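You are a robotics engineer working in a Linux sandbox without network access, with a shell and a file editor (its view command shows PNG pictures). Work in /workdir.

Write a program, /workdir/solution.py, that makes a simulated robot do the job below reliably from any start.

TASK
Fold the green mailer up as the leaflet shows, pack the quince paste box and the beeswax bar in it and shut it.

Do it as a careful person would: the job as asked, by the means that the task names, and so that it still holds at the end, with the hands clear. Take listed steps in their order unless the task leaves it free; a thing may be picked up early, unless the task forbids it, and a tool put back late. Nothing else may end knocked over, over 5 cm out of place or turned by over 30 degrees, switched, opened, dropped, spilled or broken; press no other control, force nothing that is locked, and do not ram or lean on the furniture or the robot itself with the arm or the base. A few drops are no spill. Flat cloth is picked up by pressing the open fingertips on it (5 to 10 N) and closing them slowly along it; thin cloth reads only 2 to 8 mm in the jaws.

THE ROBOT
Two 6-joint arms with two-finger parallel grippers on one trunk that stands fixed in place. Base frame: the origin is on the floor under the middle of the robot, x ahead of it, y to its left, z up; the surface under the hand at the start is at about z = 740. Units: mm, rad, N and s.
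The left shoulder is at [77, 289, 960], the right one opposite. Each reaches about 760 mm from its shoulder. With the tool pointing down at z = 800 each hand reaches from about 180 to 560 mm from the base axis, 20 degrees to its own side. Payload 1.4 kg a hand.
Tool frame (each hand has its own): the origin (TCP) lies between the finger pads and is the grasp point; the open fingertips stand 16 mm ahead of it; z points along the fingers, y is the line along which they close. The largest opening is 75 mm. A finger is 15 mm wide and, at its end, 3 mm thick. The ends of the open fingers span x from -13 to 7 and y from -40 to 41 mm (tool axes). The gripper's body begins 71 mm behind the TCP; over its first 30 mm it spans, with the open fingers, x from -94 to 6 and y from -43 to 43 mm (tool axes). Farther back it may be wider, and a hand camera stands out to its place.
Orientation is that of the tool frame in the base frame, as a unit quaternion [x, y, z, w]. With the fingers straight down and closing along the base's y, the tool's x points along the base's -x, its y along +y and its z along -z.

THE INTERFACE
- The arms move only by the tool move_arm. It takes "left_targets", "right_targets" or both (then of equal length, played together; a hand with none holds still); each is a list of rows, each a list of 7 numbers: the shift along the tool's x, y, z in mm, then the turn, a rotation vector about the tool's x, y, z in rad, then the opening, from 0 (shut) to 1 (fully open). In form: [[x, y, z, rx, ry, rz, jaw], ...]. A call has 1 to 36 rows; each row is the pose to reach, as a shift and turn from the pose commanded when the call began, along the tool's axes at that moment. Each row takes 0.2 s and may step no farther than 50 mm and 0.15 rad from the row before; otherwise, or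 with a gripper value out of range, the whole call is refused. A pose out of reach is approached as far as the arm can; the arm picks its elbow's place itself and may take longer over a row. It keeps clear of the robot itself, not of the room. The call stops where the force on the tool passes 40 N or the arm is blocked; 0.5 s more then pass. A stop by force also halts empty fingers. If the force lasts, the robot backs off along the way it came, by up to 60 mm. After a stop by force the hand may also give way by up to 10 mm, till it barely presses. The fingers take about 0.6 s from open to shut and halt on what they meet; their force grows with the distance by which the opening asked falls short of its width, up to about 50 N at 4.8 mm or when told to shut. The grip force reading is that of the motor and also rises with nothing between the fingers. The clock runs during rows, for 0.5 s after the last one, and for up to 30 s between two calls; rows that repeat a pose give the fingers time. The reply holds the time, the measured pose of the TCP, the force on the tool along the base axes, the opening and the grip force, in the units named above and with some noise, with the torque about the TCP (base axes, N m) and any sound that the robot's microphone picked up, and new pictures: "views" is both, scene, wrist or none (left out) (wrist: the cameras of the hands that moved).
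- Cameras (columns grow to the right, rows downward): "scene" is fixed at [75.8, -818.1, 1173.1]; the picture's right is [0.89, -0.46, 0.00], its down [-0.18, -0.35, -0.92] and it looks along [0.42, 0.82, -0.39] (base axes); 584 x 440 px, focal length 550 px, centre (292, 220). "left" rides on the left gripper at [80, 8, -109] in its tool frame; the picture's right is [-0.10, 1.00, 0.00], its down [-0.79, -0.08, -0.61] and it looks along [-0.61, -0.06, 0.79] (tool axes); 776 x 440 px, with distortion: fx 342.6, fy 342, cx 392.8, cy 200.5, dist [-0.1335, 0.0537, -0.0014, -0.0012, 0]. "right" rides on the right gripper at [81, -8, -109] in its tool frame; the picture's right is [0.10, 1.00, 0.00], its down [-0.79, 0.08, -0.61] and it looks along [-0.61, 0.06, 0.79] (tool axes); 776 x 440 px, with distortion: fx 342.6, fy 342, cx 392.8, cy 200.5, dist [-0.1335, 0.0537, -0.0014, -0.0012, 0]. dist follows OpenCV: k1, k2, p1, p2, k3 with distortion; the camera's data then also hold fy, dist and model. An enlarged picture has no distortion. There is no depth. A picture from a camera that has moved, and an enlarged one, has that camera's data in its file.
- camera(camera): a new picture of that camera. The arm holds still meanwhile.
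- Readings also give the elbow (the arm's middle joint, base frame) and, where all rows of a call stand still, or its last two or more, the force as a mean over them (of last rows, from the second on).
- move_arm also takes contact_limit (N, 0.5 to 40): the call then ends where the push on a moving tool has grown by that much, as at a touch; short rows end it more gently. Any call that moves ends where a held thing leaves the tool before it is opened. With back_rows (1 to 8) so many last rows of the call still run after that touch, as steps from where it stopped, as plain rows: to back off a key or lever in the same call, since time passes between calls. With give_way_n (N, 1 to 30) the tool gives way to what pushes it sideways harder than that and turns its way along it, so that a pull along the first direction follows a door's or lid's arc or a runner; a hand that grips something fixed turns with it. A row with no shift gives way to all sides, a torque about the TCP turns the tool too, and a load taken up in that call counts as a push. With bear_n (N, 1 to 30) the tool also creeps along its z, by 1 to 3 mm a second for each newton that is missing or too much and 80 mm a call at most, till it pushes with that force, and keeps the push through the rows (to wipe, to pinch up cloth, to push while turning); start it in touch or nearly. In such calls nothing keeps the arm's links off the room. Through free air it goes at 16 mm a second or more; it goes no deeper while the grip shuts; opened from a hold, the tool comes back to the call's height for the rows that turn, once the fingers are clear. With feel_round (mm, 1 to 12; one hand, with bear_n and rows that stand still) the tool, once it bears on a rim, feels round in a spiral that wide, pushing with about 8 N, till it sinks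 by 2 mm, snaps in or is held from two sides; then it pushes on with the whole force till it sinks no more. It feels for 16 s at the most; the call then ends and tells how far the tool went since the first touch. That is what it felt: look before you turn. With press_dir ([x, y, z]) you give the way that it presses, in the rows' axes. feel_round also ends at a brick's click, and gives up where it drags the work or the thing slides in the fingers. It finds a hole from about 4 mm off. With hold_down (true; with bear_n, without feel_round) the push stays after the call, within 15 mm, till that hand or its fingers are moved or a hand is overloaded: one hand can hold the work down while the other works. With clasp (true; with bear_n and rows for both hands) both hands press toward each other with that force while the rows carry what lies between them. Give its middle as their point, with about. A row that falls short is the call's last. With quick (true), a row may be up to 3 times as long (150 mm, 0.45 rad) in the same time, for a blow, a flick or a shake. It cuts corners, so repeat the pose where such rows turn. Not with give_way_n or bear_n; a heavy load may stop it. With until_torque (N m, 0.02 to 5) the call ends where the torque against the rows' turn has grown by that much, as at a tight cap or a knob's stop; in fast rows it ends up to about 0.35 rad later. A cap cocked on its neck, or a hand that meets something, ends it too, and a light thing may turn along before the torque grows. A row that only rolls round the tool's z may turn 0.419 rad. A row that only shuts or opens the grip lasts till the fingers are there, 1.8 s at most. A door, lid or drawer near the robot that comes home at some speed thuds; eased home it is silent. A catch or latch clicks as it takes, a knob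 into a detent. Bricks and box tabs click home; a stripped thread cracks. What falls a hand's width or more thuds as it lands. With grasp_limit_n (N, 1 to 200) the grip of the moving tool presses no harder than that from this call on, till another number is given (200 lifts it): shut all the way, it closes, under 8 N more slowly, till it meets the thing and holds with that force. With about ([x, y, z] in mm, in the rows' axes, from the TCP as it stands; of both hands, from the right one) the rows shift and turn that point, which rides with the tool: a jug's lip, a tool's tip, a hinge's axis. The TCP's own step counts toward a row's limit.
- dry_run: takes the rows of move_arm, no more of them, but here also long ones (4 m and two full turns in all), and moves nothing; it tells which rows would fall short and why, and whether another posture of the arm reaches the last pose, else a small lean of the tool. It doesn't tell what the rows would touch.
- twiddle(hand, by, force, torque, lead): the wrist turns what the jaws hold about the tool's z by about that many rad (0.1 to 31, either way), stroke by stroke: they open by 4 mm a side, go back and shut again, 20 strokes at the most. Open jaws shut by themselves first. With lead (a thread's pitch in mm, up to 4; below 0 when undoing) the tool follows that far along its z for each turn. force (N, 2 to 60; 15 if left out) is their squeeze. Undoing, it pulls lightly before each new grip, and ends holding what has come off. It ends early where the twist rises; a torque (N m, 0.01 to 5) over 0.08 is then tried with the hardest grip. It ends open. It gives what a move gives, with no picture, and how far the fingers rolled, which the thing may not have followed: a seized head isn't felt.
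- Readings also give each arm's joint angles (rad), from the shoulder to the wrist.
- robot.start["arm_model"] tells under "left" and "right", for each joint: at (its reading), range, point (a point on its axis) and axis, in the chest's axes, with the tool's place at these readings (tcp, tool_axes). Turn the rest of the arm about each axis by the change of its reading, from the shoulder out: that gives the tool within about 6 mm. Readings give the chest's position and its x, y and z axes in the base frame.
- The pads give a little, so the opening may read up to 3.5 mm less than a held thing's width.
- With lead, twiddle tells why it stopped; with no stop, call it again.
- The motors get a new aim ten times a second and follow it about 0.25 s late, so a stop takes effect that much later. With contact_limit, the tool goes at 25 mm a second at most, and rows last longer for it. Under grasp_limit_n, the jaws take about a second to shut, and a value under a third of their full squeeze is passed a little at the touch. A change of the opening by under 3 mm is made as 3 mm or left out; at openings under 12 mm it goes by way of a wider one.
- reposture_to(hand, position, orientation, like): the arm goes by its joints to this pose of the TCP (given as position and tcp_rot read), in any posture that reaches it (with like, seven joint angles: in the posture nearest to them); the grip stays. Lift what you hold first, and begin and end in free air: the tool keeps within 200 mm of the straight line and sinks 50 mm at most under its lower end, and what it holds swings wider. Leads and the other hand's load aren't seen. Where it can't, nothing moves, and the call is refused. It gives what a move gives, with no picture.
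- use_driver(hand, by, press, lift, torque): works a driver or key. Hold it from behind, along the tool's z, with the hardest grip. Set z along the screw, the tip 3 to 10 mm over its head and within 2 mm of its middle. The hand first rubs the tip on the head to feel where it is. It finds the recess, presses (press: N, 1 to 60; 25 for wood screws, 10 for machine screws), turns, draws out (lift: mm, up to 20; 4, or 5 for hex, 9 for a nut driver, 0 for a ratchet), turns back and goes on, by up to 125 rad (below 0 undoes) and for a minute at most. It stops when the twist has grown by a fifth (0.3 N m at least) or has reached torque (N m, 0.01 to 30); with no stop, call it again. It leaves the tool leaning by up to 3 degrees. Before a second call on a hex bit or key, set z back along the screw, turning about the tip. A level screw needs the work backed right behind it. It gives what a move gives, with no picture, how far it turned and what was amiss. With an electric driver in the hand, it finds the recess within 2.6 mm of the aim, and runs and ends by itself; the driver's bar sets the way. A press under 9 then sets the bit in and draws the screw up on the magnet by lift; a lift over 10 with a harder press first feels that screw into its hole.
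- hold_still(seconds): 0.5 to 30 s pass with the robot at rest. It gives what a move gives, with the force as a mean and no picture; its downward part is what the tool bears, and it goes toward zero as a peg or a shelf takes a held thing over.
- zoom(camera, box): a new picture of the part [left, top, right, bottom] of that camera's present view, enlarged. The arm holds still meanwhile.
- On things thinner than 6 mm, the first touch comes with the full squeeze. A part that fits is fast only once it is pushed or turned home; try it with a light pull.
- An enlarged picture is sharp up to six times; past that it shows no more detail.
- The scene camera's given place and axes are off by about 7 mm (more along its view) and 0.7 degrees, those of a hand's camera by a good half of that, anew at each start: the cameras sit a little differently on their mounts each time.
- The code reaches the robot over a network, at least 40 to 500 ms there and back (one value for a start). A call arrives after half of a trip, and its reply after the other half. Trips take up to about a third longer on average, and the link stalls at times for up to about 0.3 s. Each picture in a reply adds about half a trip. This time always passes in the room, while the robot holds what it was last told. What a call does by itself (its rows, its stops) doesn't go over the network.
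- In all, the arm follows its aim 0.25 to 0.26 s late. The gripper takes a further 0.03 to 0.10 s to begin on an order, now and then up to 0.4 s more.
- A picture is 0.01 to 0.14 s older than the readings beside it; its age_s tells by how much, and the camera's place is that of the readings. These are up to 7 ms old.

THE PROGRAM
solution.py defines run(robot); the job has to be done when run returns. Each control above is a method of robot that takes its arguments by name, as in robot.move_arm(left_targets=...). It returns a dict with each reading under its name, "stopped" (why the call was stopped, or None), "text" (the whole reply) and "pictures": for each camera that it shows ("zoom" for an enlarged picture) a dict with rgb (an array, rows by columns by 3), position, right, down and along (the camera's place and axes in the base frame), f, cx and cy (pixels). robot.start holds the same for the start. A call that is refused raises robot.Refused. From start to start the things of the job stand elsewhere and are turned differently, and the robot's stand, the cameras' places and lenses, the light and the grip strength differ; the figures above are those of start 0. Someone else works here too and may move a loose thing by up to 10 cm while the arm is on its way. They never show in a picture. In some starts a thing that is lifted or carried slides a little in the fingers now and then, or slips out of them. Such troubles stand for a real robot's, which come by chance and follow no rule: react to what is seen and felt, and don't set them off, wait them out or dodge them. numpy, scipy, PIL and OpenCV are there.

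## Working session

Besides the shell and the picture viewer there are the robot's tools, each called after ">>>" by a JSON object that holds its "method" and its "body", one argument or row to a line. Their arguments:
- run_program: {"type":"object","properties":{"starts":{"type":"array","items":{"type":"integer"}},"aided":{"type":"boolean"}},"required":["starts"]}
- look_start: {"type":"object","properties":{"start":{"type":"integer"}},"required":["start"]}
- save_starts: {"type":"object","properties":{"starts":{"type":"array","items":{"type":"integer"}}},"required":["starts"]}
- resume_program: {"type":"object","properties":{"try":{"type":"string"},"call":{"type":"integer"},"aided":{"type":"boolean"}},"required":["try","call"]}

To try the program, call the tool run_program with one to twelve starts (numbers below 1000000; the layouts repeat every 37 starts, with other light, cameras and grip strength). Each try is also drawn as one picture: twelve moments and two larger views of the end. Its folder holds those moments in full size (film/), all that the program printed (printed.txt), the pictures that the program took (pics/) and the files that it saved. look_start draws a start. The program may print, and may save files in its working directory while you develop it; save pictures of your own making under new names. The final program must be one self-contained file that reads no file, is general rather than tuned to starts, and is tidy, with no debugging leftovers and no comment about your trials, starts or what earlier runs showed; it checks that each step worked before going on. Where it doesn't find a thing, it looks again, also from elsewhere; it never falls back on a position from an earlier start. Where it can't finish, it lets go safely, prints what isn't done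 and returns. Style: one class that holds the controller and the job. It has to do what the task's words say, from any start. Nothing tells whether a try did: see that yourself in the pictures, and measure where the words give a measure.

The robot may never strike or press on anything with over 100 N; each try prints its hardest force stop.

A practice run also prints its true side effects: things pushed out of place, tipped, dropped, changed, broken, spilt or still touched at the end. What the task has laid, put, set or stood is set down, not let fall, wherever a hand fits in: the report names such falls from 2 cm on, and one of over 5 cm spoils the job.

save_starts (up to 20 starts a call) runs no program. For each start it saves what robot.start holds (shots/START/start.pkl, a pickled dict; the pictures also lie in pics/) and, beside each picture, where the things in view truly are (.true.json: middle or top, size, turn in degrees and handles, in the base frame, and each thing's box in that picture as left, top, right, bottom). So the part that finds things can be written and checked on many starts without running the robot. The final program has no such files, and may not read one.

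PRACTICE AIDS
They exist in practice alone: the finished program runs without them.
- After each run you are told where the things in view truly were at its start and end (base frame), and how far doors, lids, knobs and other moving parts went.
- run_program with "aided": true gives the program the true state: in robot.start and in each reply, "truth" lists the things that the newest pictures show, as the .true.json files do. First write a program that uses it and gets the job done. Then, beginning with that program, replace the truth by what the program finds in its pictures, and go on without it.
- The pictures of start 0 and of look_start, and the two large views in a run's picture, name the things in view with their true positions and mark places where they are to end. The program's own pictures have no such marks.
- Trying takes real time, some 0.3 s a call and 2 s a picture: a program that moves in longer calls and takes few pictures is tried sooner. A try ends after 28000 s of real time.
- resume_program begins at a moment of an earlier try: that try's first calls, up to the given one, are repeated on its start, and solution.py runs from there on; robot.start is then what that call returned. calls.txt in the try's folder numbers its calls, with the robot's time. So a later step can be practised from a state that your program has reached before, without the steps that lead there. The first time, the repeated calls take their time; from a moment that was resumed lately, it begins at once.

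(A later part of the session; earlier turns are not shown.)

```bash
cd /workdir; sed -n 420,900p job.py
```

```text
    found = [pixels for group in range(1, count) if len(pixels := np.argwhere(own & (groups == group))[:, ::-1]) >= 40]
    body, framed = np.zeros((2, *own.shape), "u1")
    regions = cv2.connectedComponents(cv2.dilate(np.uint8(own | pale), np.ones((5, 5))))[1]
    for pixels in found:
        fill_hull(body, pixels)
        fill_hull(framed, np.argwhere(regions == regions[pixels[0, 1], pixels[0, 0]])[:, ::-1])
    cases = [pale | (body > 0), np.isnan(view["green"]), label & (framed > 0), label | other]
    return found, np.float32(np.select(cases, [1, 0, 0.6, -0.8]))


def fit_good(view, name, votes, place, starts, spread):
    """Climb from these starts to where a good's silhouette gathers most votes; `place` gives its middle and axes.

    Gives the parameters, the silhouette's outline, and its votes as a share of its area."""
    def outline(x):
        middle, axes = place(x)
        return cv2.convexHull(np.float32(np.nan_to_num(project(view, middle + (CORNERS * GOODS[name][:3]) @ axes.T))))[:, 0]

    def score(x):
        pixels = outline(x)
        left, top, right, bottom = np.int32(np.maximum(np.r_[pixels.min(0), pixels.max(0) + 1], 0))
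        part = votes[top:bottom, left:right]
        shape = np.zeros(np.maximum(part.shape, 1), "u1")
        fill_hull(shape, pixels - (left, top))
        return (part * shape).sum()

    ways = (np.array(list(np.ndindex(3, 3, 3))) - 1) * spread
    for step in (1, 1, 0.6, 0.35, 0.2, 0.2, 0.12, 0.07, 0.04):
        starts = sorted((max(x + ways * step, key=score) for x in starts), key=score)[-int(1 + 3 * step):]
    best = starts[-1]
    return best, outline(best), score(best) / max(cv2.contourArea(outline(best)), 1500)


def spot_good(views, name):
    """The clearest sighting of a good that lies on the table: (clearness up to 1, middle, yaw), or None."""
    def place(x):
        return np.array([*x[:2], TABLE + GOODS[name][2] / 2]), spin(Z, x[2])

    found = []
    for view in views:
        groups, votes = patches(view, name)
        for pixels in groups:
            middle = cast(view, pixels.mean(0), GOODS[name][2] / 2)[0]
            if 150 < middle[0] < 780 and abs(middle[1]) < 640:
                starts = [np.r_[middle, yaw] for yaw in range(0, 180, 45)]
                x, outline, clear = fit_good(view, name, votes, place, starts, (18, 18, 18))
                within = np.mean([cv2.pointPolygonTest(outline, pixel, True) > -3 for pixel in pixels[::7].tolist()])
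                if clear * within ** 3 > 0.2:
                    found.append((clear * within ** 3, np.array([*x[:2], TABLE]), x[2]))
    return max(found, key=lambda good: good[0], default=None)


class Packer:
    """The controller and the job. A step that cannot be done raises RuntimeError."""

    def __init__(self, robot):
        self.robot = robot
        self.state = robot.start
        self.flaws = {hand: np.zeros(len(FLAW_SPREAD)) for hand in HANDS}
        self.mount = {hand: np.zeros(len(MOUNT_SPREAD)) for hand in HANDS}
        self.aim = {hand: self.pose(hand) for hand in HANDS}
        self.jaw = {hand: min(OPEN, self.state[hand + "_opening"]) for hand in HANDS}
        self.pressing = {}
        self.anchor = {}
        self.clicks = 0
        self.place = self.home = self.centre = self.axes = self.U = self.V = None
        self.angles = {}
        self.loose = ("front", "back", "lid")
        self.parked = {}

    # ------------------------------------------------------------ moving

    def reading(self, hand):
        return (np.array(self.state[hand + "_position"], float),
                Rotation.from_quat(self.state[hand + "_tcp_rot"]).as_matrix())

    def pose(self, hand):
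        """Where the tool truly is."""
        position, rotation = self.reading(hand)
        turn, shift = arm_error(hand, position, rotation, self.flaws[hand])
        return position + shift, turn @ rotation

    def as_read(self, hand, position, rotation):
        """What the arm reads when its tool truly is at this pose."""
        read = position, rotation
        for _ in range(2):
            turn, shift = arm_error(hand, *read, self.flaws[hand])
            read = position - shift, turn.T @ rotation
        return read

    def tip(self, hand, facing=None, aimed=False):
        position, rotation = self.aim[hand] if aimed else self.pose(hand)
        return position - tip_at(np.zeros(3), rotation, self.jaw[hand], facing)[0]

    def opening(self, hand):
        return self.state[hand + "_opening"]

    def drift(self, holder):
        """How far the mailer has dragged the hand that holds it."""
        return (self.tip(holder) - self.anchor[holder]) * (1, 1, 0)

    def sync(self, *hands):
        """Count further moves from where these hands are."""
        for hand in hands:
            self.aim[hand] = self.pose(hand)

    def cut_up(self, ways, step):
        """Each hand's way as poses that are at most a step and a small turn apart; None keeps a value."""
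        poses = {hand: [(*self.aim[hand], self.jaw[hand])] for hand in ways}
        for i in range(max(map(len, ways.values()))):
            legs, count = {}, 1
            for hand, way in ways.items():
                start, given = poses[hand][-1], (*way[min(i, len(way) - 1)], None, None)
                position, rotation, jaw = (old if new is None else new for old, new in zip(start, given))
                by, twist = position - start[0], Rotation.from_matrix(start[1].T @ rotation).as_rotvec(degrees=True)
                count = max(count, int(np.ceil(max(np.linalg.norm(by) / step, np.linalg.norm(twist) / 7.7))))
                legs[hand] = start, by, twist, jaw
            for hand, (start, by, twist, jaw) in legs.items():
                poses[hand] += [(start[0] + by * t, start[1] @ spin(twist, t), jaw)
                                for t in np.arange(1, count + 1) / count]
        return {hand: way[1:] for hand, way in poses.items()}

    def play(self, poses, press, options):
        """One call of move_arm; tells whether it ran to its end."""
        for hand, way in poses.items():
            origin, axes = self.as_read(hand, *self.aim[hand])
            rows = []
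            for position, rotation, jaw in way:
                position, rotation = self.as_read(hand, position, rotation)
                turn = Rotation.from_matrix(axes.T @ rotation).as_rotvec()
                rows.append(np.r_[(position - origin) @ axes, turn, np.clip(jaw / OPEN, 0, 1)].tolist())
            options[hand + "_targets"] = rows
            if "bear_n" in options:
                options["press_dir"] = (press @ axes).tolist()
        try:
            self.state = self.robot.move_arm(views="none", **options)
        except self.robot.Refused:
            self.state = dict(self.state, stopped=None, text="")
            return False
        self.clicks += self.state["text"].count("click")
        for hand, way in poses.items():
            self.aim[hand], self.jaw[hand] = way[-1][:2], way[-1][2]
            self.pressing.pop(hand, None)
        if self.state["stopped"] or "out of reach" in self.state["text"]:
            self.sync(*poses)
            return False
        for hand in poses if "bear_n" in options else ():
            crept = (self.aim[hand][0] - self.pose(hand)[0])[2] + options["bear_n"] / STIFFNESS
            self.aim[hand] = (self.aim[hand][0] - press * crept / press[2], self.aim[hand][1])
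        return True

    def recover(self, poses, drifts):
        """After a call that ended early: how many of its rows are done with, or None if the move has to end.

        A row that is barely out of reach is passed. A stop ends the push of a hand that holds the work down, so that
        push is renewed; if that hand caused the stop, the move goes on."""
        if not self.state["stopped"]:
            short = re.search(r"row (\d+): .*short by ([\d.]+) mm", self.state["text"])
            return int(short[1]) if short and float(short[2]) < 12 else None
        cause = re.search(r"row (\d+) \((\w+) hand", self.state["text"])
        for hand, drift in drifts.items():
            self.sync(hand)
            self.lean_on(hand, *self.pressing[hand])
            self.anchor[hand] -= drift
        return min(int(cause[1]), *map(len, poses.values())) - 1 if cause and cause[2] not in poses else None

    def move(self, ways, step=40.0, press=-Z, **options):
        """Lead one or both hands through poses, pressing along `press` with bear_n; tells whether they got to the end."""
        hitches = 0
        while ways:
            poses, done = self.cut_up(ways, step), 36
            drifts = {hand: self.drift(hand) for hand in self.pressing if hand not in ways}
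            if not self.play({hand: way[:36] for hand, way in poses.items()}, press, dict(options)):
                done, hitches = self.recover(poses, drifts), hitches + 1
                if done is None or hitches > 3:
                    return False
            ways = {hand: way[done:] for hand, way in poses.items() if way[done:]}
        return True

    def shift(self, hand, by, **options):
        return self.move({hand: [(self.aim[hand][0] + by,)]}, **options)

    def stay(self, hands, rows, **options):
        return self.move({hand: [(None,)] * rows for hand in hands}, **options)

    def wait(self, seconds):
        self.state = self.robot.hold_still(seconds=seconds)

    def eased(self, hand, position, rotation, jaw):
        """The pose, turned as little as it takes to keep the arm's joints off their limits."""
        def margin(rotation):
            return linkage(hand, *self.as_read(hand, position, rotation))[2]

        for _ in range(14):
            if margin(rotation) > 0.09:
                break
            rotation = max((spin(axis, by) @ rotation for axis in (X, Y, Z) for by in (2, -2)), key=margin)
        return position, rotation, jaw

    def travel(self, goals, height):
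        """Up to this height over the table, across and down to each hand's pose; higher if that is cut short."""
        for extra in (0, 30, 60):
            ways = {}
            for hand, (position, rotation, jaw) in goals.items():
                up, over = (np.r_[at[:2], max(at[2], TABLE + height + extra)] for at in (self.aim[hand][0], position))
                ways[hand] = [(up,), (over, rotation, jaw), (position,), (position,), (position,)]
            self.move({hand: [self.eased(hand, *pose) for pose in way] for hand, way in self.cut_up(ways, 45).items()}, 46)
            self.sync(*goals)
            if all(np.linalg.norm(self.aim[hand][0] - goal[0]) < 35 for hand, goal in goals.items()):
                break

    def rest(self, *hands, height=140.0):
        self.travel({hand: (np.array([340, 330 * SIDE[hand], 900.0]), tilted(X, 10), OPEN) for hand in hands}, height)

    def withdraw(self, hand, by):
        """Draw a hand back along its fingers, leaning it outward if that is cut short."""
        self.sync(hand)
        position, rotation = self.aim[hand]
        goal = position - rotation[:, 2] * by
        for lean in (0, 10, 20):
            self.move({hand: [(goal, spin(X, -lean * SIDE[hand]) @ rotation)]}, step=20)
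            if np.linalg.norm(self.aim[hand][0] - goal) < 0.3 * by:
                break

    def release(self, hand, jaw, by):
        """Take the strain out of a gripping hand, open it this far and draw it back."""
        self.move({hand: [(self.pose(hand)[0], None, jaw)] * 3}, grasp_limit_n=200)
        self.withdraw(hand, by)

    def unload(self, *hands, rise=50.0):
        """Take the sideways strain out of pressing hands, then lift them."""
        self.move({hand: [(np.r_[self.pose(hand)[0][:2], self.aim[hand][0][2]],), (self.pose(hand)[0] + Z * rise,)]
                   for hand in hands})
        self.sync(*hands)

    def land(self, hand, point, tool, jaw=0.0, facing=None, force=4.0, height=60.0):
        """Set a fingertip down on a point, by touch."""
        self.travel({hand: tip_at(point + Z * 30, tool, jaw, facing)}, height)
        self.move({hand: [tip_at(point + Z * 5, tool, jaw, facing)]})
        self.stay([hand], 5, bear_n=force)

    def lean_on(self, hand, force, way=None):
        """Press in stages, by default partly along the fingers, and leave the hand pressing."""
        way = unit(self.aim[hand][1][:, 2] - Z) if way is None else way
        self.pressing.pop(hand, None)
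        for push in force * np.array([1, 0.9, 0.8, 0.7, 0.55]):
            if all(self.stay([hand], 3, press=way, bear_n=part * push, hold_down=True) for part in (0.5, 0.85, 1)):
                self.pressing[hand] = push, way
                break
        self.anchor[hand] = self.tip(hand)

    def trace(self, hand, path, holder=None, facing=None, limit=40.0, step=20.0):
        """Lead a fingertip through (point, tool, opening), making up for its arm's give and for the holder's drift."""
        for point, tool, jaw in path:
            lag = 1.1 * (self.tip(hand, facing, aimed=True) - self.tip(hand, facing))
            lag *= min(1, limit / max(np.linalg.norm(lag), 1))
            self.move({hand: [tip_at(point + lag + (self.drift(holder) if holder else 0), tool, jaw, facing)]}, step=step)

    # ------------------------------------------------------------ looking

    def put(self, place):
        """Take this (x, y, yaw) as the mailer's place."""
        self.place = np.array([*place[:2], wrap(place[2])])
        self.centre, self.axes = np.array([*place[:2], TABLE]), spin(Z, place[2])
        self.U, self.V = self.axes[:, 0], self.axes[:, 1]
        self.anchor = {hand: self.tip(hand) for hand in HANDS}

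    def follow(self, holder):
        self.put(self.place + self.drift(holder))

    def spot(self, u, v, z=0.0):
        return self.centre + self.axes @ (u, v, z)

    def local(self, point):
        return (point - self.centre) @ self.axes

    def height_of(self, panel, u, v):
        """How high over the table a point of the flat mailer now is."""
        return carried(folded(self.place, self.angles), [list(NET).index(panel)], [(u, v, 0)])[0, 2] - TABLE

    def at_home(self, leeway=1.0):
        """Whether the mailer lies where both hands can work on it."""
        off = self.place - self.home
        return np.linalg.norm(off[:2]) < 18 * leeway and abs(wrap(off[2])) < 6 * leeway

    def snap(self, hand):
        """A new view from a hand's camera, with both hands' readings."""
        return dict(sight(self.robot.camera(camera=hand)["pictures"][hand]), hand=hand, tool=self.reading(hand),
                    grippers=[(h, self.reading(h), self.opening(h)) for h in HANDS])

    def true_view(self, view):
        return corrected(view, self.mount[view["hand"]], self.flaws[view["hand"]])

    def masked(self, view):
        """The view with the grippers blanked out, and with coarse votes for and against the mailer."""
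        true, hidden = self.true_view(view), np.zeros(view["green"].shape, "u1")
        for hand, (position, rotation), jaw in view["grippers"]:
            turn, shift = arm_error(hand, position, rotation, self.flaws[hand])
            for s in (1, -1):
                finger = (np.vstack([FINGER[::-1], FINGER_ROOT]) + Y * jaw / 2) * (1, s, 1)
                for part in (finger[:7], np.vstack([finger[:2], finger[6:]]), BODY):
                    fill_hull(hidden, project(true, position + shift + part @ (turn @ rotation).T))
        green = np.where(cv2.dilate(hidden, np.ones((7, 7))), np.nan, view["green"])
        votes = np.float32(np.nan_to_num(1.3 * green - 0.3 - 0.7 * view["wood"]))
        return dict(view, green=green, votes=cv2.resize(votes, None, fx=0.25, fy=0.25, interpolation=cv2.INTER_AREA))

    def view(self, hand):
        return self.true_view(self.masked(self.snap(hand)))

    def spread_out(self, x, y, apart, height, lean, tilt):
        """Hold both hands, open, at either side of a point."""
        self.travel({hand: tip_at((x, y + apart * SIDE[hand], TABLE + height), leaning(-Y * SIDE[hand], lean, tilt), OPEN)
                     for hand in HANDS}, 110)
        self.stay(HANDS, 1)

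    def recognise(self, views, *doubted):
        """Update the mailer's place and creases from these views; tells whether it was recognised."""
        free = list(dict.fromkeys([name for name in self.loose if name in self.angles] + list(doubted)))
        fit = fit_mailer(views, self.place, self.angles, free, doubted, 12)
        if fit[0] < 0.7:
            wide = fit_mailer(views, self.place, self.angles, free, doubted, 55)
            fit = wide if wide[0] > fit[0] + 0.08 else fit
        # The two arms' cameras may disagree by some millimetres; then each view has to confirm the fit by itself.
        alone = (fit_mailer([view], fit[1], {**self.angles, **fit[2]}, free, (), 12) for view in views)
        if fit[0] < 0.5 and not all(own[0] > 0.6 and np.linalg.norm(own[1] - fit[1]) < 14 for own in alone):
            return False
        self.put(fit[1])
        self.angles.update(fit[2])
        return True

    def look(self, hands, *doubted):
        """Recognise the mailer from where these hands are, or else with the first of them drawn back for a moment."""
        views = [self.view(hand) for hand in hands]
        if self.recognise(views, *doubted):
            return True
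        position, rotation = self.aim[hands[0]]
        self.move({hands[0]: [(position - rotation[:, 2] * 60,)] * 3})
        farther = self.view(hands[0])
        self.move({hands[0]: [(position,)] * 2})
        return self.recognise([farther] + views[1:], *doubted)

    def survey(self, *doubted):
        """Recognise the mailer with both hands clear of it; gives the views."""
        for nearer, apart, height, lean, tilt in ((75, 240, 150, 22, 0), (95, 200, 190, 12, -5), (50, 320, 120, 40, 0)):
            self.spread_out(max(self.centre[0] - nearer, 320), self.centre[1] / 2, apart, height, lean, tilt)
            views = [self.view(hand) for hand in HANDS]
            if self.recognise(views, *doubted):
                return views
        raise RuntimeError("the mailer cannot be made out")

    def fit_arms(self, shots):
        """Fit the cameras' mounts to the fingers, then both arms' flaws to the flat mailer; gives the two worst shares."""
        fingers = []
        for hand in HANDS:
            own = [view for view in shots if view["hand"] == hand]
            view = dict(own[0], **{k: np.max([shot[k] for shot in own], 0) for k in ("green", "excess")})
            tool = view["tool"][1][None], view["tool"][0][None]
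            self.mount[hand], found = fit_edges(lambda x: ([corrected(view, x)], tool), finger_outline,
                                                MOUNT_SPREAD, (30, 20, 10, 5, 4, 4))
            fingers.append(share(found[0]))
        self.flaws = {hand: np.zeros(len(FLAW_SPREAD)) for hand in HANDS}
        start = search_blank([self.true_view(view) for view in shots])
        views = [self.masked(view) for view in shots]

        def model(x):
            flaws = dict(zip(HANDS, x[3:].reshape(2, -1)))
            return [corrected(v, self.mount[v["hand"]], flaws[v["hand"]]) for v in views], folded(start + x[:3], {})

        x, found = fit_edges(model, mailer_outline, np.r_[20, 20, 6, FLAW_SPREAD, FLAW_SPREAD], (50, 40, 25, 15, 8, 4, 4))
        self.flaws = dict(zip(HANDS, x[3:].reshape(2, -1)))
        self.put(start + x[:3])
        self.sync(*HANDS)
        return min(fingers), min((share(own) for own in found if len(own) > 70), default=0)

    def calibrate(self):
        """Find the flat mailer, and use it as a target to measure how far the cameras and arms are off their readings.

        Gives the views, and whether the mailer lay well enough under both hands."""
        for attempt in range(3):
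            self.spread_out(315, 0, 140, 200, 0, -12)
            shots = [self.snap(hand) for hand in HANDS]
            self.put(search_blank(shots))
            middle = np.clip(self.spot(0, 60)[1], -100, 100)
            for x, *posture in ((400, 115, 125, 8, 8), (400, 130, 105, 48, 12), (425, 105, 135, 15, 26)):
                self.spread_out(x, middle, *posture)
                shots += [self.snap(hand) for hand in HANDS]
            fingers, mailer = self.fit_arms(shots)
            if mailer > 0.45:
                return [self.true_view(view) for view in shots], fingers > 0.65 and mailer > 0.6
        raise RuntimeError("the flat mailer cannot be made out")

    # ------------------------------------------------------------ the goods

    def find_good(self, name, views=()):
        """A good's place and yaw: from these views, else from new ones along the table, else from the scene camera."""
        seen = spot_good(views, name)
        for x, apart, tilt in ((320, 330, -12), (380, 450, 0), (335, 220, 0), (300, 420, -20)):
            if not seen:
                self.spread_out(x, 0, apart, 190, 0, tilt)
                seen = spot_good([self.view(hand) for hand in HANDS], name)
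        seen = seen or spot_good([sight(self.robot.camera(camera="scene")["pictures"]["scene"])], name)
        if not seen:
            raise RuntimeError(f"the {name} is nowhere to be seen")
        return seen[1:]

    @staticmethod
    def easiest_grip(hand, point, yaw, tilts):
        """The easiest grip across a good: its ease, the fingertips' place, the tool and the way the tool heads."""
        grips = []
        for ahead in (spin(Z, yaw)[:, 0], -spin(Z, yaw)[:, 0]):
            for tilt in tilts:
                for lean in (0, 7, -7):
                    tool = spin(ahead, lean) @ tilted(ahead, tilt)
                    grip = point + Z * (4 + 7 * sin(abs(tilt)) + 24 * sin(abs(lean))) - ahead * tilt / 4.5
                    room = min(slack(hand, tip_at(grip + Z * z, tool)[0], tool) for z in (0, 45))
                    grips.append((min(room, 0.3) - abs(lean) / 50 - abs(tilt - 15) / 500, grip, tool, ahead))
        return max(grips, key=lambda grip: grip[0])

    def draw(self, hand, point, name, way):
        """Press on a good that cannot be gripped where it lies, and slide it this way."""
        self.land(hand, point + Z * (GOODS[name][2] + 4), tilted(-way, 36), height=100)
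        self.shift(hand, way * 150, step=15, bear_n=5)
        self.unload(hand)

    def holds(self, hand, name):
        return abs(self.opening(hand) - GOODS[name][1] - 1) < 7

    def take(self, name, point, yaw, tilts):
        """Grip a good across its width and lift it a little; gives the hand, and the good's middle and heading before."""
        for attempt in range(8):
            hand = HANDS[int(point[1] < 0)]
            ease, grip, tool, ahead = self.easiest_grip(hand, point, yaw, tilts)
            seen = None
            if self.angles and abs(point[1] - self.centre[1]) < 180:
                self.draw(hand, point, name, Y * np.sign(point[1] - self.centre[1]))
            elif ease < -0.12:
                self.draw(hand, point, name, unit(((60, 300 * SIDE[hand], 0) - point) * (1, 1, 0)))
            else:
                self.travel({hand: tip_at(grip + Z * 50, tool, OPEN)}, 110)
                seen = spot_good([self.view(hand)], name)
            if not seen:
                point, yaw = self.find_good(name)
                continue
            shift, turn = seen[1] - point, wrap(2 * (seen[2] - yaw)) / 2
            clear, point, yaw = seen
            if clear < 0.6 - 0.04 * attempt or np.linalg.norm(shift) > 25 or abs(turn) > 15:
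                continue
            self.trace(hand, [(grip + shift + Z * z, spin(Z, turn) @ tool, OPEN) for z in (32, 0)])
            self.move({hand: [(None, None, 0)]}, grasp_limit_n=20)
            self.shift(hand, Z * 16)
            if self.holds(hand, name):
                return hand, point, spin(Z, turn) @ ahead
            self.move({hand: [(self.aim[hand][0] - Z * 12,)] + [(None, None, OPEN)] * 3}, grasp_limit_n=200)
            self.withdraw(hand, 60)
        raise RuntimeError(f"the {name} cannot be gripped")

    def set_down(self, hand, name):
        """Lower a good till it stands, open the fingers and lift them; tells whether the good was still in them."""
        held = self.holds(hand, name)
        if held:
            self.stay([hand], 12, bear_n=3)
        self.move({hand: [(self.pose(hand)[0], None, GOODS[name][1] + 14)]}, grasp_limit_n=200)
        self.move({hand: [(self.aim[hand][0] + Z * 25,), (self.aim[hand][0] + Z * 70 - X * 15,)]})
        self.sync(hand)
        return held

    def park(self, name, views):
        """Put a good out of the mailer's way, pointing away from the robot."""
        for attempt in range(4):
            hand, point, ahead = self.take(name, *self.find_good(name, views), (0, 10, 20, 30, 40, -10))
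            taken = any(place[1] * SIDE[hand] > 0 for place, _ in self.parked.values())
            goal = np.array([self.home[0] + 70 - 110 * taken, 460 * SIDE[hand], TABLE])
            turn = spin(Z, -np.degrees(np.arctan2(ahead[1], ahead[0])))
            position, tool = self.aim[hand]
            self.move({hand: [(goal + turn @ (position - point) + Z * 2, turn @ tool)]}, step=30)
            if self.set_down(hand, name):
                self.parked[name] = goal, 0.0
                return
            views = ()
        raise RuntimeError(f"the {name} keeps slipping")
```

```bash
cd /workdir; sed -n 900,1290p job.py
```

```text
    # ------------------------------------------------------------ placing the mailer

    def drag_way(self):
        """Places (middle, rotation) on the flat mailer's way home, which keep it from sweeping farther out."""
        def farthest(middle, yaw):
            return middle[0] + ((OUTLINE - (0, 55)) @ spin(Z, yaw)[0, :2]).max()

        start, goal = self.spot(0, 55), np.r_[self.home[:2], TABLE] + spin(Z, self.home[2]) @ (0, 55, 0)
        turn = wrap(self.home[2] - self.place[2])
        limit = max(farthest(start, self.place[2]), farthest(goal, self.home[2])) + 5
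        part = min(1.25, 55 / max(abs(turn), 1))
        way = []
        for t in np.linspace(0, part, 1 + int(max(abs(turn) * part / 5, np.linalg.norm(goal - start) * part / 15, 2))):
            middle, yaw = start + (goal - start) * t, self.place[2] + turn * t
            way.append((middle - X * max(0, farthest(middle, yaw) - limit - 60 * max(0, t - 1)), spin(Z, yaw)))
        return way

    def drag(self):
        """Slide the flat mailer homeward with both hands pressing on it, far apart and within their reach."""
        def inside(points):
            return np.array([cv2.pointPolygonTest(OUTLINE.astype("f"), (u, v), True) for u, v, _ in points])

        def onto(hand, point):
            return tip_at(point, self.eased(hand, *tip_at(point, tilted(X, 10)))[1])

        way = self.drag_way()
        grid = np.array([(u, v, CARD) for u in range(-210, 211, 15) for v in range(-100, 281, 15)
                         if not (70 < abs(u) < 112 and abs(v) < 60 or abs(u) > 80 and 45 < abs(v) < 77)], float)
        tracks = np.array([middle + (grid - (0, 55, 0)) @ rotation.T for middle, rotation in way])
        slid = grid + 0.3 * (tracks[-1] - tracks[0]) @ way[len(way) // 2][1]
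        tracks = tracks[:, (inside(grid) > 20) & (inside(slid) > 12)]
        too_near = np.maximum(0, np.clip(way[0][0][0] - 50, 325, 365) - tracks[..., 0].min(0))
        cost = [np.maximum(0, np.hypot(tracks[..., 0] - 60, tracks[..., 1] - 300 * SIDE[hand]).max(0) - 500) + 2 * too_near
                for hand in HANDS]
        gap = (tracks[:, :, None, 1] - tracks[:, None, :, 1]).min(0)
        total = cost[0][:, None] + cost[1] + np.maximum(0, 170 - gap) - 0.1 * np.minimum(gap, 260)
        paths = {hand: tracks[:, i] + Z * 4 for hand, i in zip(HANDS, np.unravel_index(total.argmin(), total.shape))}
        self.travel({hand: onto(hand, path[0] + Z * 30) for hand, path in paths.items()}, 70)
        self.move({hand: [onto(hand, path[0])] for hand, path in paths.items()})
        self.stay(HANDS, 5, bear_n=8)
        for hand, path in paths.items():
            path[:, 2] = self.tip(hand, aimed=True)[2]
            paths[hand] = [*path[1:], path[-1] + unit(path[-1] - path[-2]) * (32, 20, 0)]
        self.move({hand: [onto(hand, point) for point in path] for hand, path in paths.items()}, bear_n=8)
        self.unload(*HANDS)

    def lay_out(self):
        """Bring the flat mailer home, with its lid to one side."""
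        for attempt in range(8):
            self.spread_out(318 + 25 * (attempt % 2), np.clip(self.spot(0, 60)[1], -60, 60), 135, 195, 0, -11)
            views = [self.view(hand) for hand in HANDS]
            self.put(search_blank(views))
            if self.recognise(views):
                if self.at_home():
                    return
                self.drag()
        raise RuntimeError("the flat mailer cannot be slid into reach")

    def prepare(self):
        views, sure = self.calibrate()
        self.home = np.array([np.clip(self.spot(0, 60)[0], 365, 420), 0, 180 * (abs(self.place[2]) > 90)])
        for name in GOODS:
            self.park(name, views)
        self.lay_out()
        if not sure:
            self.calibrate()

    def lid_hand_first(self):
        """The hand on the lid's side of the mailer, and the other one."""
        return HANDS if self.V[1] > 0 else HANDS[::-1]

    def pinch_front(self, hand, height=120.0):
        """Take the front wall between the fingers, from the side if the tuck flap hangs over it; tells whether it is there."""
        def grip(z, tilt):
            return self.spot(-SIDE[hand] * (23 + (z - 41) * tan(tilt)), -61, z), tilted(self.U * SIDE[hand], tilt), 50

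        before, tilt = self.centre, 55 if self.angles["tuck"] > 30 else 10
        self.travel({hand: tip_at(*grip(90, max(tilt, 30)))}, height)
        self.look(HANDS[::SIDE[hand]])
        if np.linalg.norm(self.centre - before) < 20:
            self.trace(hand, [grip(z, tilt) for z in (72, 41)])
            self.move({hand: [(None, None, 0)]})
        return 1 < self.opening(hand) < 6

    def swing_home(self):
        """Carry the mailer home by its front wall, just clear of the table."""
        hand, other = self.lid_hand_first()
        over_lid = 280 if abs(self.V[1]) > 0.4 else 120
        self.rest(other, height=over_lid - 20)
        if self.pinch_front(hand, over_lid):
            by, turn = np.r_[self.home[:2], TABLE] - self.centre, wrap(self.home[2] - self.place[2])
            held, tool = self.tip(hand) - self.centre, self.pose(hand)[1]
            self.trace(hand, [(self.centre + by * t * t - X * 15 * sin(180 * t) + spin(Z, turn * t) @ held + Z * 3 * (t < 1),
                               spin(Z, turn * t) @ tool, 0) for t in (0.05, 0.3, 0.55, 0.8, 0.98, 1)], step=25)
            self.put(self.home)
        self.release(hand, 50, 60)

    def bring_home(self):
        for attempt in range(5):
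            if self.at_home():
                return
            self.swing_home()
            self.survey()
        raise RuntimeError("the mailer cannot be turned to face the robot")

    def face_robot(self):
        self.home = np.array([np.clip(self.centre[0] + 15, 410, 425), 0, -90])
        self.bring_home()

    def side_pose(self, s):
        """A pose from which a hand sees its side of the mailer."""
        return tip_at(self.spot(205 * s, -50, 100), leaning(-s * self.U, 32, 0))

    def side_look(self, s, *doubted):
        hand = HANDS[s > 0]
        self.move({hand: [self.side_pose(s)] * 3})
        self.sync(hand)
        return self.look([hand], *doubted)

    def steady(self, s, force):
        """Have the hand of the other side press down on the base; gives the free hand and that holder."""
        worker, holder = HANDS[::-s]
        for attempt in range(3):
            tool = leaning(s * self.U, 8, 19)
            self.travel({holder: tip_at(self.spot(-52 * s, -18, 90), tool), worker: self.side_pose(s)}, 110)
            if self.look([worker, holder]) and self.at_home(1.8):
                self.land(holder, self.spot(-52 * s, -14, CARD), leaning(s * self.U, 8, 19), height=40)
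                self.lean_on(holder, force)
                return worker, holder
            self.survey()
            self.bring_home()
        raise RuntimeError("the mailer does not stay in reach")

    # ------------------------------------------------------------ front and back walls

    def pry(self, hand, edge, toward, preload, path, height=60.0):
        """Push a fingertip against the edge of a flat flap and lift the flap by friction, along (ahead, up) points."""
        self.land(hand, edge - toward * 11, leaning(toward, 10, 0), 60, toward, height=height)
        start = self.tip(hand, toward, aimed=True)
        push = [tip_at(start + toward * (11 + preload) * t, leaning(toward, 10 + preload / 3.6 * t, 0), 60, toward)
                for t in np.linspace(0.1, 1, 10) ** 1.5]
        self.move({hand: push}, step=7, bear_n=3)
        start = self.aim[hand][0]
        self.move({hand: [(start + toward * ahead + Z * (up + 5),) for ahead, up in path]}, step=5)
        self.move({hand: [(self.pose(hand)[0] - toward * (25 + path[-1][0]),)]}, step=20)
        self.sync(hand)

    def scoop(self, hand, by, rise=11.0):
        """Slide a fingertip along the table, under an edge that stands a little off it, and raise it."""
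        self.shift(hand, by, step=3, bear_n=2)
        self.shift(hand, Z * rise, step=12)

    def push_front(self, u, hand, holder):
        """Get under the front wall and push it far over, as card springs back."""
        self.land(hand, self.spot(u, -137), leaning(self.V, 32, 0), 38, self.V, height=30)
        floor = self.local(self.tip(hand, self.V))[2]
        self.scoop(hand, self.V * 42)
        path = []
        for a, jaw in zip((14, 30, 48, 68, 90, 110, 126, 138, 146, 149), [38] * 9 + [0]):
            r, lean = np.interp(a, (14, 42, 72), (60, 56, 47)), np.interp(a, (14, 42, 90, 146), (36, 45, 30, 40))
            point = self.spot(u, -59 - r * cos(a) - 2 * sin(a), floor + r * sin(a) - 4 * min(0, cos(a)))
            path.append((point, leaning(self.V, lean, a / 20), jaw))
        self.trace(hand, path, holder, self.V, step=12)

    def fold_front(self):
        """Fold the front wall over, and leave one hand on it."""
        holder, hand = self.lid_hand_first()
        u, ears = -28 * np.sign(self.U[0]), [("front ear", s) for s in (1, -1)]
        for attempt in range(5):
            self.travel({holder: tip_at(self.spot(u, 27, 70), leaning(-self.V, 20, 12)),
                         hand: tip_at(self.spot(u, -150, 80), leaning(self.V, 10, 0), 60, self.V)}, 90)
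            if not (self.look([hand, holder], "front") and self.at_home(1.8)):
                self.lay_out()
                continue
            self.land(holder, self.spot(u, 27, CARD), leaning(-self.V, 20, 12), height=40)
            self.lean_on(holder, 28)
            if self.angles["front"] < 10:
                self.pry(hand, self.spot(u, -124), self.V, 66 + 3 * attempt, [(0, 0), (0, 24), (3, 30)])
                self.angles["front"] = 6
                self.look([hand], "front")
            self.push_front(u, hand, holder)
            self.withdraw(holder, 70)
            self.angles.update(dict.fromkeys(ears, -35), front=149)
            if self.look([holder], "front", *ears) and self.angles["front"] > 130:
                self.shift(hand, -Z * np.clip(0.8 * (150 - self.angles["front"]), 0, 10))
                return
            self.withdraw(hand, 100)
            self.angles = {}
        raise RuntimeError("the front wall does not come up")

    def get_under_back(self, u, hand, holder):
        """Lift the lid by its far edge, slide down its outside and get under the back wall; tells whether it lifted."""
        self.pry(hand, self.spot(u, 297), -self.V, 42, [(0, 0), (0, 45), (12, 90), (42, 133)], height=90)
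        self.angles["lid"] = 10
        if not self.look([hand], "lid", "tuck") or self.height_of("tuck", u, 297) < 10:
            return False
        tool = leaning(-self.V, 48, 5)
        self.move({hand: [tip_at(self.spot(u, v, z), tool) for v, z in ((335, 90), (325, 14))]})
        self.sync(hand)
        self.trace(hand, [(self.spot(u, v, z), tool, 0) for v, z in (
            (318, 9), (275, 9), (262, 60), (215, 118), (172, 128), (152, 70), (141, 25), (136, 7))], holder)
        self.stay([hand], 3, bear_n=2.5)
        self.scoop(hand, -self.V * 27)
        return True

    def fold_back(self):
        """Fold the back wall over while the other hand holds the front wall down, then let both spring up."""
        hand, holder = self.lid_hand_first()
        u, most = self.local(self.tip(holder))[0], 154
        for attempt in range(5):
            if self.angles.get("back", 0) < 30 and not self.get_under_back(u, hand, holder):
                continue
            arc = [(self.spot(u, 59 + 52 * cos(a) + 4.5 * sin(a), 1.5 + 52 * sin(a) - 3 * cos(a)),
                    leaning(-self.V, np.interp(a, (60, 146), (48, 38)), 5), 0)
                   for a in (20, 40, 62, 85, 105, 122, 135, 146, most, most)]
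            self.trace(hand, arc, holder)
            self.wait(14)
            away = [tip_at(self.spot(u, v, z), arc[0][1]) for v, z in ((130, 45), (200, 70), (200, 70))]
            self.move({hand: [tip_at(*point) for point in arc[6:1:-1]] + away}, step=17)
            self.sync(hand)
            self.angles.update({("back ear", s): -20 for s in (1, -1)}, back=88, lid=-4, tuck=0)
            if self.look([hand, holder], "back") and self.angles["back"] > 84 - attempt:
                break
            most += 3 * (self.angles["back"] > 70)
        else:
            raise RuntimeError("the back wall does not stay up")
        self.withdraw(holder, 110)
        self.angles.update({("front ear", s): -22 for s in (1, -1)}, front=90)
        if self.look([holder, hand], "front") and self.angles["front"] < 70:
            raise RuntimeError("the front wall does not stay up")

    # ------------------------------------------------------------ ears

    def fold_ear(self, s, end, hand, holder):
        """Sweep an ear of the back (end 1) or front (end -1) wall round, nearly flat against that wall."""
        inward, path = -s * self.U, []
        for a in (-58, -20, 20, 60, 95, 125, 145, 152 + 4 * end):
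            if end < 0:
                swing = np.interp(a, (-20, 70, 150), (-55, 0, 5))
                tool = leaning(inward, np.interp(a, (0, 90), (25, 33)), np.interp(a, (20, 90, 150), (0, 12, 5)))
            else:
                swing = np.interp(a, (-20, 60, 135), (0, -40, -68))
                tool = leaning(inward, np.interp(a, (30, 100), (50, 44)), 0)
            r = np.interp(a, (-55, 0), (48, 36))
            point = self.spot(s * (95 + r * cos(a)), end * (61 - r * sin(a)), 22)
            path.append((point, self.eased(hand, *tip_at(point, spin(Z, s * swing) @ tool))[1], 0))
        around = [(self.spot(u * s, v * end, z), path[0][1]) for u, v, z in ((190, 0, 55), (185, 80, 45), (165, 108, 38))]
        self.move({hand: [self.eased(hand, *tip_at(*point)) for point in around + path[:1]]})
        self.trace(hand, path[1:], holder, limit=22)
        self.wait(2)
        out = tip_at(self.spot(175 * s, 10 * end, 45), path[2][1])
        self.move({hand: [tip_at(*point) for point in path[-3:2:-1]] + [out]}, step=25)
        self.angles[EARS[end], s] = 88

    def pinch_ear(self, s, end, hand, holder):
        """Shut the fingers where a folded ear stands; tells whether it is between them."""
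        tool, grip = leaning(-s * self.U, 5, 20), self.spot(96 * s, 38 * end, 42)
        self.travel({hand: tip_at(grip + Z * 45, tool, 40)}, 90)
        self.trace(hand, [(grip + Z * z, tool, 40) for z in (35, 0)], holder)
        self.move({hand: [(None, None, 0)]}, grasp_limit_n=15)
        return self.opening(hand) > 1

    def fold_ears(self):
        for s in (1, -1):
            ends = list(EARS)
            for attempt in range(4):
                hand, holder = self.steady(s, 24)
                for end in ends:
                    self.fold_ear(s, end, hand, holder)
                self.side_look(s)
                for end in ends:
                    self.angles[EARS[end], s] = 88 if self.pinch_ear(s, end, hand, holder) else -20
                    self.release(hand, 40, 55)
                self.withdraw(holder, 85)
                ends = [end for end in ends if self.angles[EARS[end], s] < 0]
                if not ends:
                    break
            else:
                raise RuntimeError("an ear does not stay in")

    def stand_up(self, s, end, hand, holder):
        """Swing a wall upright by its ear, till the ear stands on the base."""
        if self.pinch_ear(s, end, hand, holder):
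            start, tool = self.tip(hand, aimed=True), self.aim[hand][1]
            self.move({hand: [tip_at(start - self.V * end * 20 * t, spin(self.U, 16 * end * t) @ tool)
                              for t in (0.2, 0.4, 0.6, 0.8, 1, 1, 1, 1)]}, bear_n=7)
        self.release(hand, 40, 55)

    def square_walls(self, s, hand, holder):
        """Stand up the walls that lean out: their ears would be in the side wall's way."""
        for limit in (90, 85, 83):
            walls = [(end, wall) for end, wall in ((-1, "front"), (1, "back")) if self.angles[wall] < limit]
            for end, wall in walls:
                self.stand_up(s, end, hand, holder)
                self.angles[wall] = 88
            if walls:
                self.side_look(s)

    # ------------------------------------------------------------ side walls

    def side_way(self, s, *places):
        """Points and tools of a shut hand that works on a side flap, from (u, z, lean, tilt)."""
        return [(self.spot(s * u, -12, z), leaning(-s * self.U, lean, tilt), 0) for u, z, lean, tilt in places]

    def lay_flat(self, s, hand, holder):
        """Hook a side flap that stands half bent, draw it outward and press it flat again."""
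        path = self.side_way(s, (62, 135, 14, 18), (62, 70, 14, 18), (100, 70, 5, 18), (130, 62, -15, 15),
                             (165, 48, -25, 12), (195, 28, -25, 12), (214, 8, -20, 12))
        self.travel({hand: tip_at(*path[0])}, 135)
        self.trace(hand, path[1:], holder, limit=20)
        self.stay([hand], 15, bear_n=8)
        self.unload(hand, rise=125)
        self.angles.update({(name, s): 15 for name in ("outer", "rim", "inner")})
        self.side_look(s, ("outer", s), ("inner", s))

    def raise_side(self, s, hand, holder):
        """Lift a side flap, push its outer wall upright and lay the fingers across its top; tells whether they rest on it.

        The fingers cross the top with an inward strain, or else the outer wall would spring back under them."""
        inward = -s * self.U
        if self.height_of(("inner", s), 232 * s, 0) < 14:
            self.pry(hand, self.spot(232 * s, -14), inward, 40, [(0, 0), (2, 30), (12, 55), (26, 75)])
            self.angles["outer", s] = 8
            self.look([hand], ("outer", s), ("inner", s))
        self.land(hand, self.spot(246 * s, -14), leaning(inward, 45, 0), force=2.5, height=70)
        if self.opening(hand) > 1.5:
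            self.release(hand, 50, 80)
            return False
        self.scoop(hand, inward * 36, 42)
        self.trace(hand, self.side_way(s, (186, 63, 50, 6), (155, 93, 55, 9), (200, 62, 58, 9), (171, 34, 60, 9),
                                       (145, 33, 60, 9), (125, 51, 62, 12), (100, 58, 64, 15)), holder, limit=20)
        self.follow(holder)
        over = self.side_way(s, (88, 68, 66, 18), (77, 85, 68, 18), (73, 81, 72, 18))
        self.move({hand: [tip_at(*point) for point in over]}, step=4)
        self.stay([hand], 4, bear_n=5)
        if self.local(self.tip(hand))[2] > 67 and np.linalg.norm(self.drift(holder)) < 30:
            return True
        self.leave_ridge(s, hand)
        return False

    def leave_ridge(self, s, hand):
        """Ease the push on a side wall's top and lift the hand off; tells whether it still lay on that top."""
        self.stay([hand], 8, bear_n=3)
        height = self.local(self.tip(hand))[2]
        away = tip_at(self.spot(180 * s, -10, 135), leaning(-s * self.U, 42, 12))
        self.move({hand: [(self.pose(hand)[0] + Z * max(60, 110 - height),), away]})
        self.sync(hand)
        return height > 57

    def crease_rim(self, s, hand, holder):
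        """Press on the side wall's top while the other hand bends the inner wall down, so that the narrow rim takes the bend.

        Tells whether the pressing hand stayed in place and the side flap then stands."""
        self.lean_on(hand, 22, -Z)
        self.follow(holder)
        path = [(self.spot(s * (92 - 48 * cos(a) - 2 * sin(a)), -8, 69 - 48 * sin(a) + 2 * cos(a)),
                 leaning(s * self.U, 30, 24), 0) for a in (-10, 20, 40, 55)]
        self.unload(holder, rise=85)
        self.move({holder: [tip_at(self.spot(u * s, -8, 112), path[0][1]) for u in (-10, 42)]})
        self.trace(holder, path, limit=15)
        self.wait(3)
        tool = leaning(s * self.U, 8, 19)
        self.move({holder: [tip_at(*path[2]), tip_at(self.spot(-10 * s, -12, 45), tool),
                            tip_at(self.spot(-54 * s, -14, 8), tool)]})
        self.stay([holder], 5, bear_n=4)
        self.lean_on(holder, 18)
        stayed = self.leave_ridge(s, hand)
        self.angles.update({("outer", s): 52, ("rim", s): 55 * stayed, ("inner", s): 25})
        self.side_look(s, ("outer", s), ("inner", s))
        return stayed and self.angles["outer", s] > 35

    def roll_side(self, s, hand, holder):
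        """Gather the side wall between the open fingers, pinch it shut and press it down; tells whether it bore that."""
        inward = -s * self.U
        path = [(self.spot(s * u, -10, z), leaning(inward, lean, tilt), jaw) for u, z, lean, tilt, jaw in (
            (170, 80, 42, 12, 62), (133, 78, 42, 12, 62), (105, 85, 42, 12, 62), (76, 83, 42, 12, 62), (59, 76, 42, 12, 62),
            (53, 66, 42, 12, 62), (58, 47, 28, 15, 50), (67, 30, 14, 18, 38), (76, 22, 3, 18, 28))]
        self.move({hand: [tip_at(path[0][0] + Z * z, *path[0][1:], -inward) for z in (45, 0)]})
        self.trace(hand, path[1:], holder, -inward, limit=16, step=15)
        tool = leaning(inward, -7, 18)
        self.move({hand: [tip_at(self.spot(93 * s, -10, 20), tool, 22)]
                   + [tip_at(self.spot(97 * s, -10, z), tool) for z in (20, 21, 22, 22, 22)]})
        self.stay([hand], 6, grasp_limit_n=6)
        self.shift(hand, -Z * 6.5, step=3)
        self.move({hand: [(self.pose(hand)[0], leaning(inward, lean, 18), jaw)
                          for jaw, lean in ((13, -7), (16, -7), (20, -7), (30, -5), (40, 2))]}, grasp_limit_n=200)
        self.withdraw(hand, 70)
        self.move({hand: [tip_at(self.spot(u * s, -10, z), leaning(inward, 66, 18)) for u, z in ((100, 100), (85, 78))]})
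        for force in (5, 12, 20):
            self.stay([hand], 5, bear_n=force, hold_down=True)
```

>>> {"method": "resume_program", "body": {
  "try": "088_start34",
  "call": 369,
  "aided": true
}}

```text
start 34: the program ran to its end; ended at 746 s after 82 calls; force stops 1, the hardest at 40 N; side effects: none; picture: runs/090_start34/film.png
truly, at the start (base frame, mm): green mailer middle [511.0, -18.0, 741.0], turned 87.0 degrees; quince paste box middle [531.0, 368.0, 749.0], turned -18.0 degrees; green mailer inside top [507.0, -18.0, 743.0], turned 87.0 degrees; beeswax bar middle [452.0, -374.0, 749.0], turned -135.0 degrees; green mailer left inner wall middle [500.0, -220.0, 741.0], turned to 0.0 degrees (shut 90.0, open 0.0); green mailer left lid wing middle [323.0, -120.0, 741.0], turned to 0.0 degrees (shut 90.0, open 0.0); green mailer right inner wall middle [522.0, 183.0, 741.0], turned to 0.0 degrees (shut 90.0, open 0.0); green mailer left back ear middle [414.0, -135.0, 741.0], turned to 0.0 degrees (shut 90.0, open 0.0)
truly, at the end (base frame, mm): green mailer middle [453.0, 29.0, 741.0], turned -79.0 degrees; quince paste box middle [487.0, 460.0, 749.0], turned 0.0 degrees; green mailer inside top [457.0, 30.0, 743.0], turned -79.0 degrees; beeswax bar middle [491.0, -456.0, 749.0], turned -179.0 degrees; green mailer left lid wing middle [493.0, 150.0, 864.0], turned to 0.9 degrees (shut 90.0, open 0.0); green mailer left wall top middle [434.0, 122.0, 806.0], turned to 92.8 degrees (shut 90.0, open 0.0); green mailer left outer wall middle [433.0, 125.0, 774.0], turned to 89.6 degrees (shut 90.0, open 0.0); green mailer left inner wall middle [435.0, 118.0, 774.0], turned to 86.6 degrees (shut 90.0, open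 0.0); green mailer left back ear middle [467.0, 129.0, 773.0], turned to 89.5 degrees (shut 90.0, open 0.0); green mailer right wall top middle [472.0, -64.0, 806.0], turned to 92.9 degrees (shut 90.0, open 0.0); green mailer right outer wall middle [472.0, -68.0, 774.0], turned to 89.6 degrees (shut 90.0, open 0.0); green mailer right inner wall middle [471.0, -61.0, 774.0], turned to 86.5 degrees (shut 90.0, open 0.0); green mailer right lid wing middle [537.0, -67.0, 864.0], turned to -0.4 degrees (shut 90.0, open 0.0); green mailer right back ear middle [504.0, -58.0, 773.0], turned to 89.5 degrees (shut 90.0, open 0.0); green mailer front wall middle [395.0, 17.0, 774.0], turned to 89.3 degrees (shut 90.0, open 0.0); green mailer lid middle [515.0, 41.0, 864.0], turned to -3.1 degrees (shut 90.0, open 0.0)
truly, parts that move: green mailer left inner wall turns from 90 (shut) to 0 (open) degrees: 0 at the start, -0.1 to 105.4 on the way, 86.6 at the end; green mailer left lid wing turns from 90 (shut) to 0 (open) degrees: 0 at the start, -1.5 to 1.1 on the way, 0.9 at the end; green mailer right inner wall turns from 90 (shut) to 0 (open) degrees: 0 at the start, -0.1 to 106.5 on the way, 86.5 at the end; green mailer left back ear turns from 90 (shut) to 0 (open) degrees: 0 at the start, -20.7 to 153.5 on the way, 89.5 at the end; green mailer right lid wing turns from 90 (shut) to 0 (open) degrees: 0 at the start, -1.6 to 1.4 on the way, -0.4 at the end; green mailer right back ear turns from 90 (shut) to 0 (open) degrees: -0 at the start, -20.7 to 155 on the way, 89.5 at the end; green mailer lid turns from 90 (shut) to 0 (open) degrees: -0 at the start, -27.6 to 66 on the way, -3.1 at the end; green mailer tuck flap turns from 90 (shut) to 0 (open) degrees: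 -0 at the start, -1.2 to 8.7 on the way, -0.8 at the end
```

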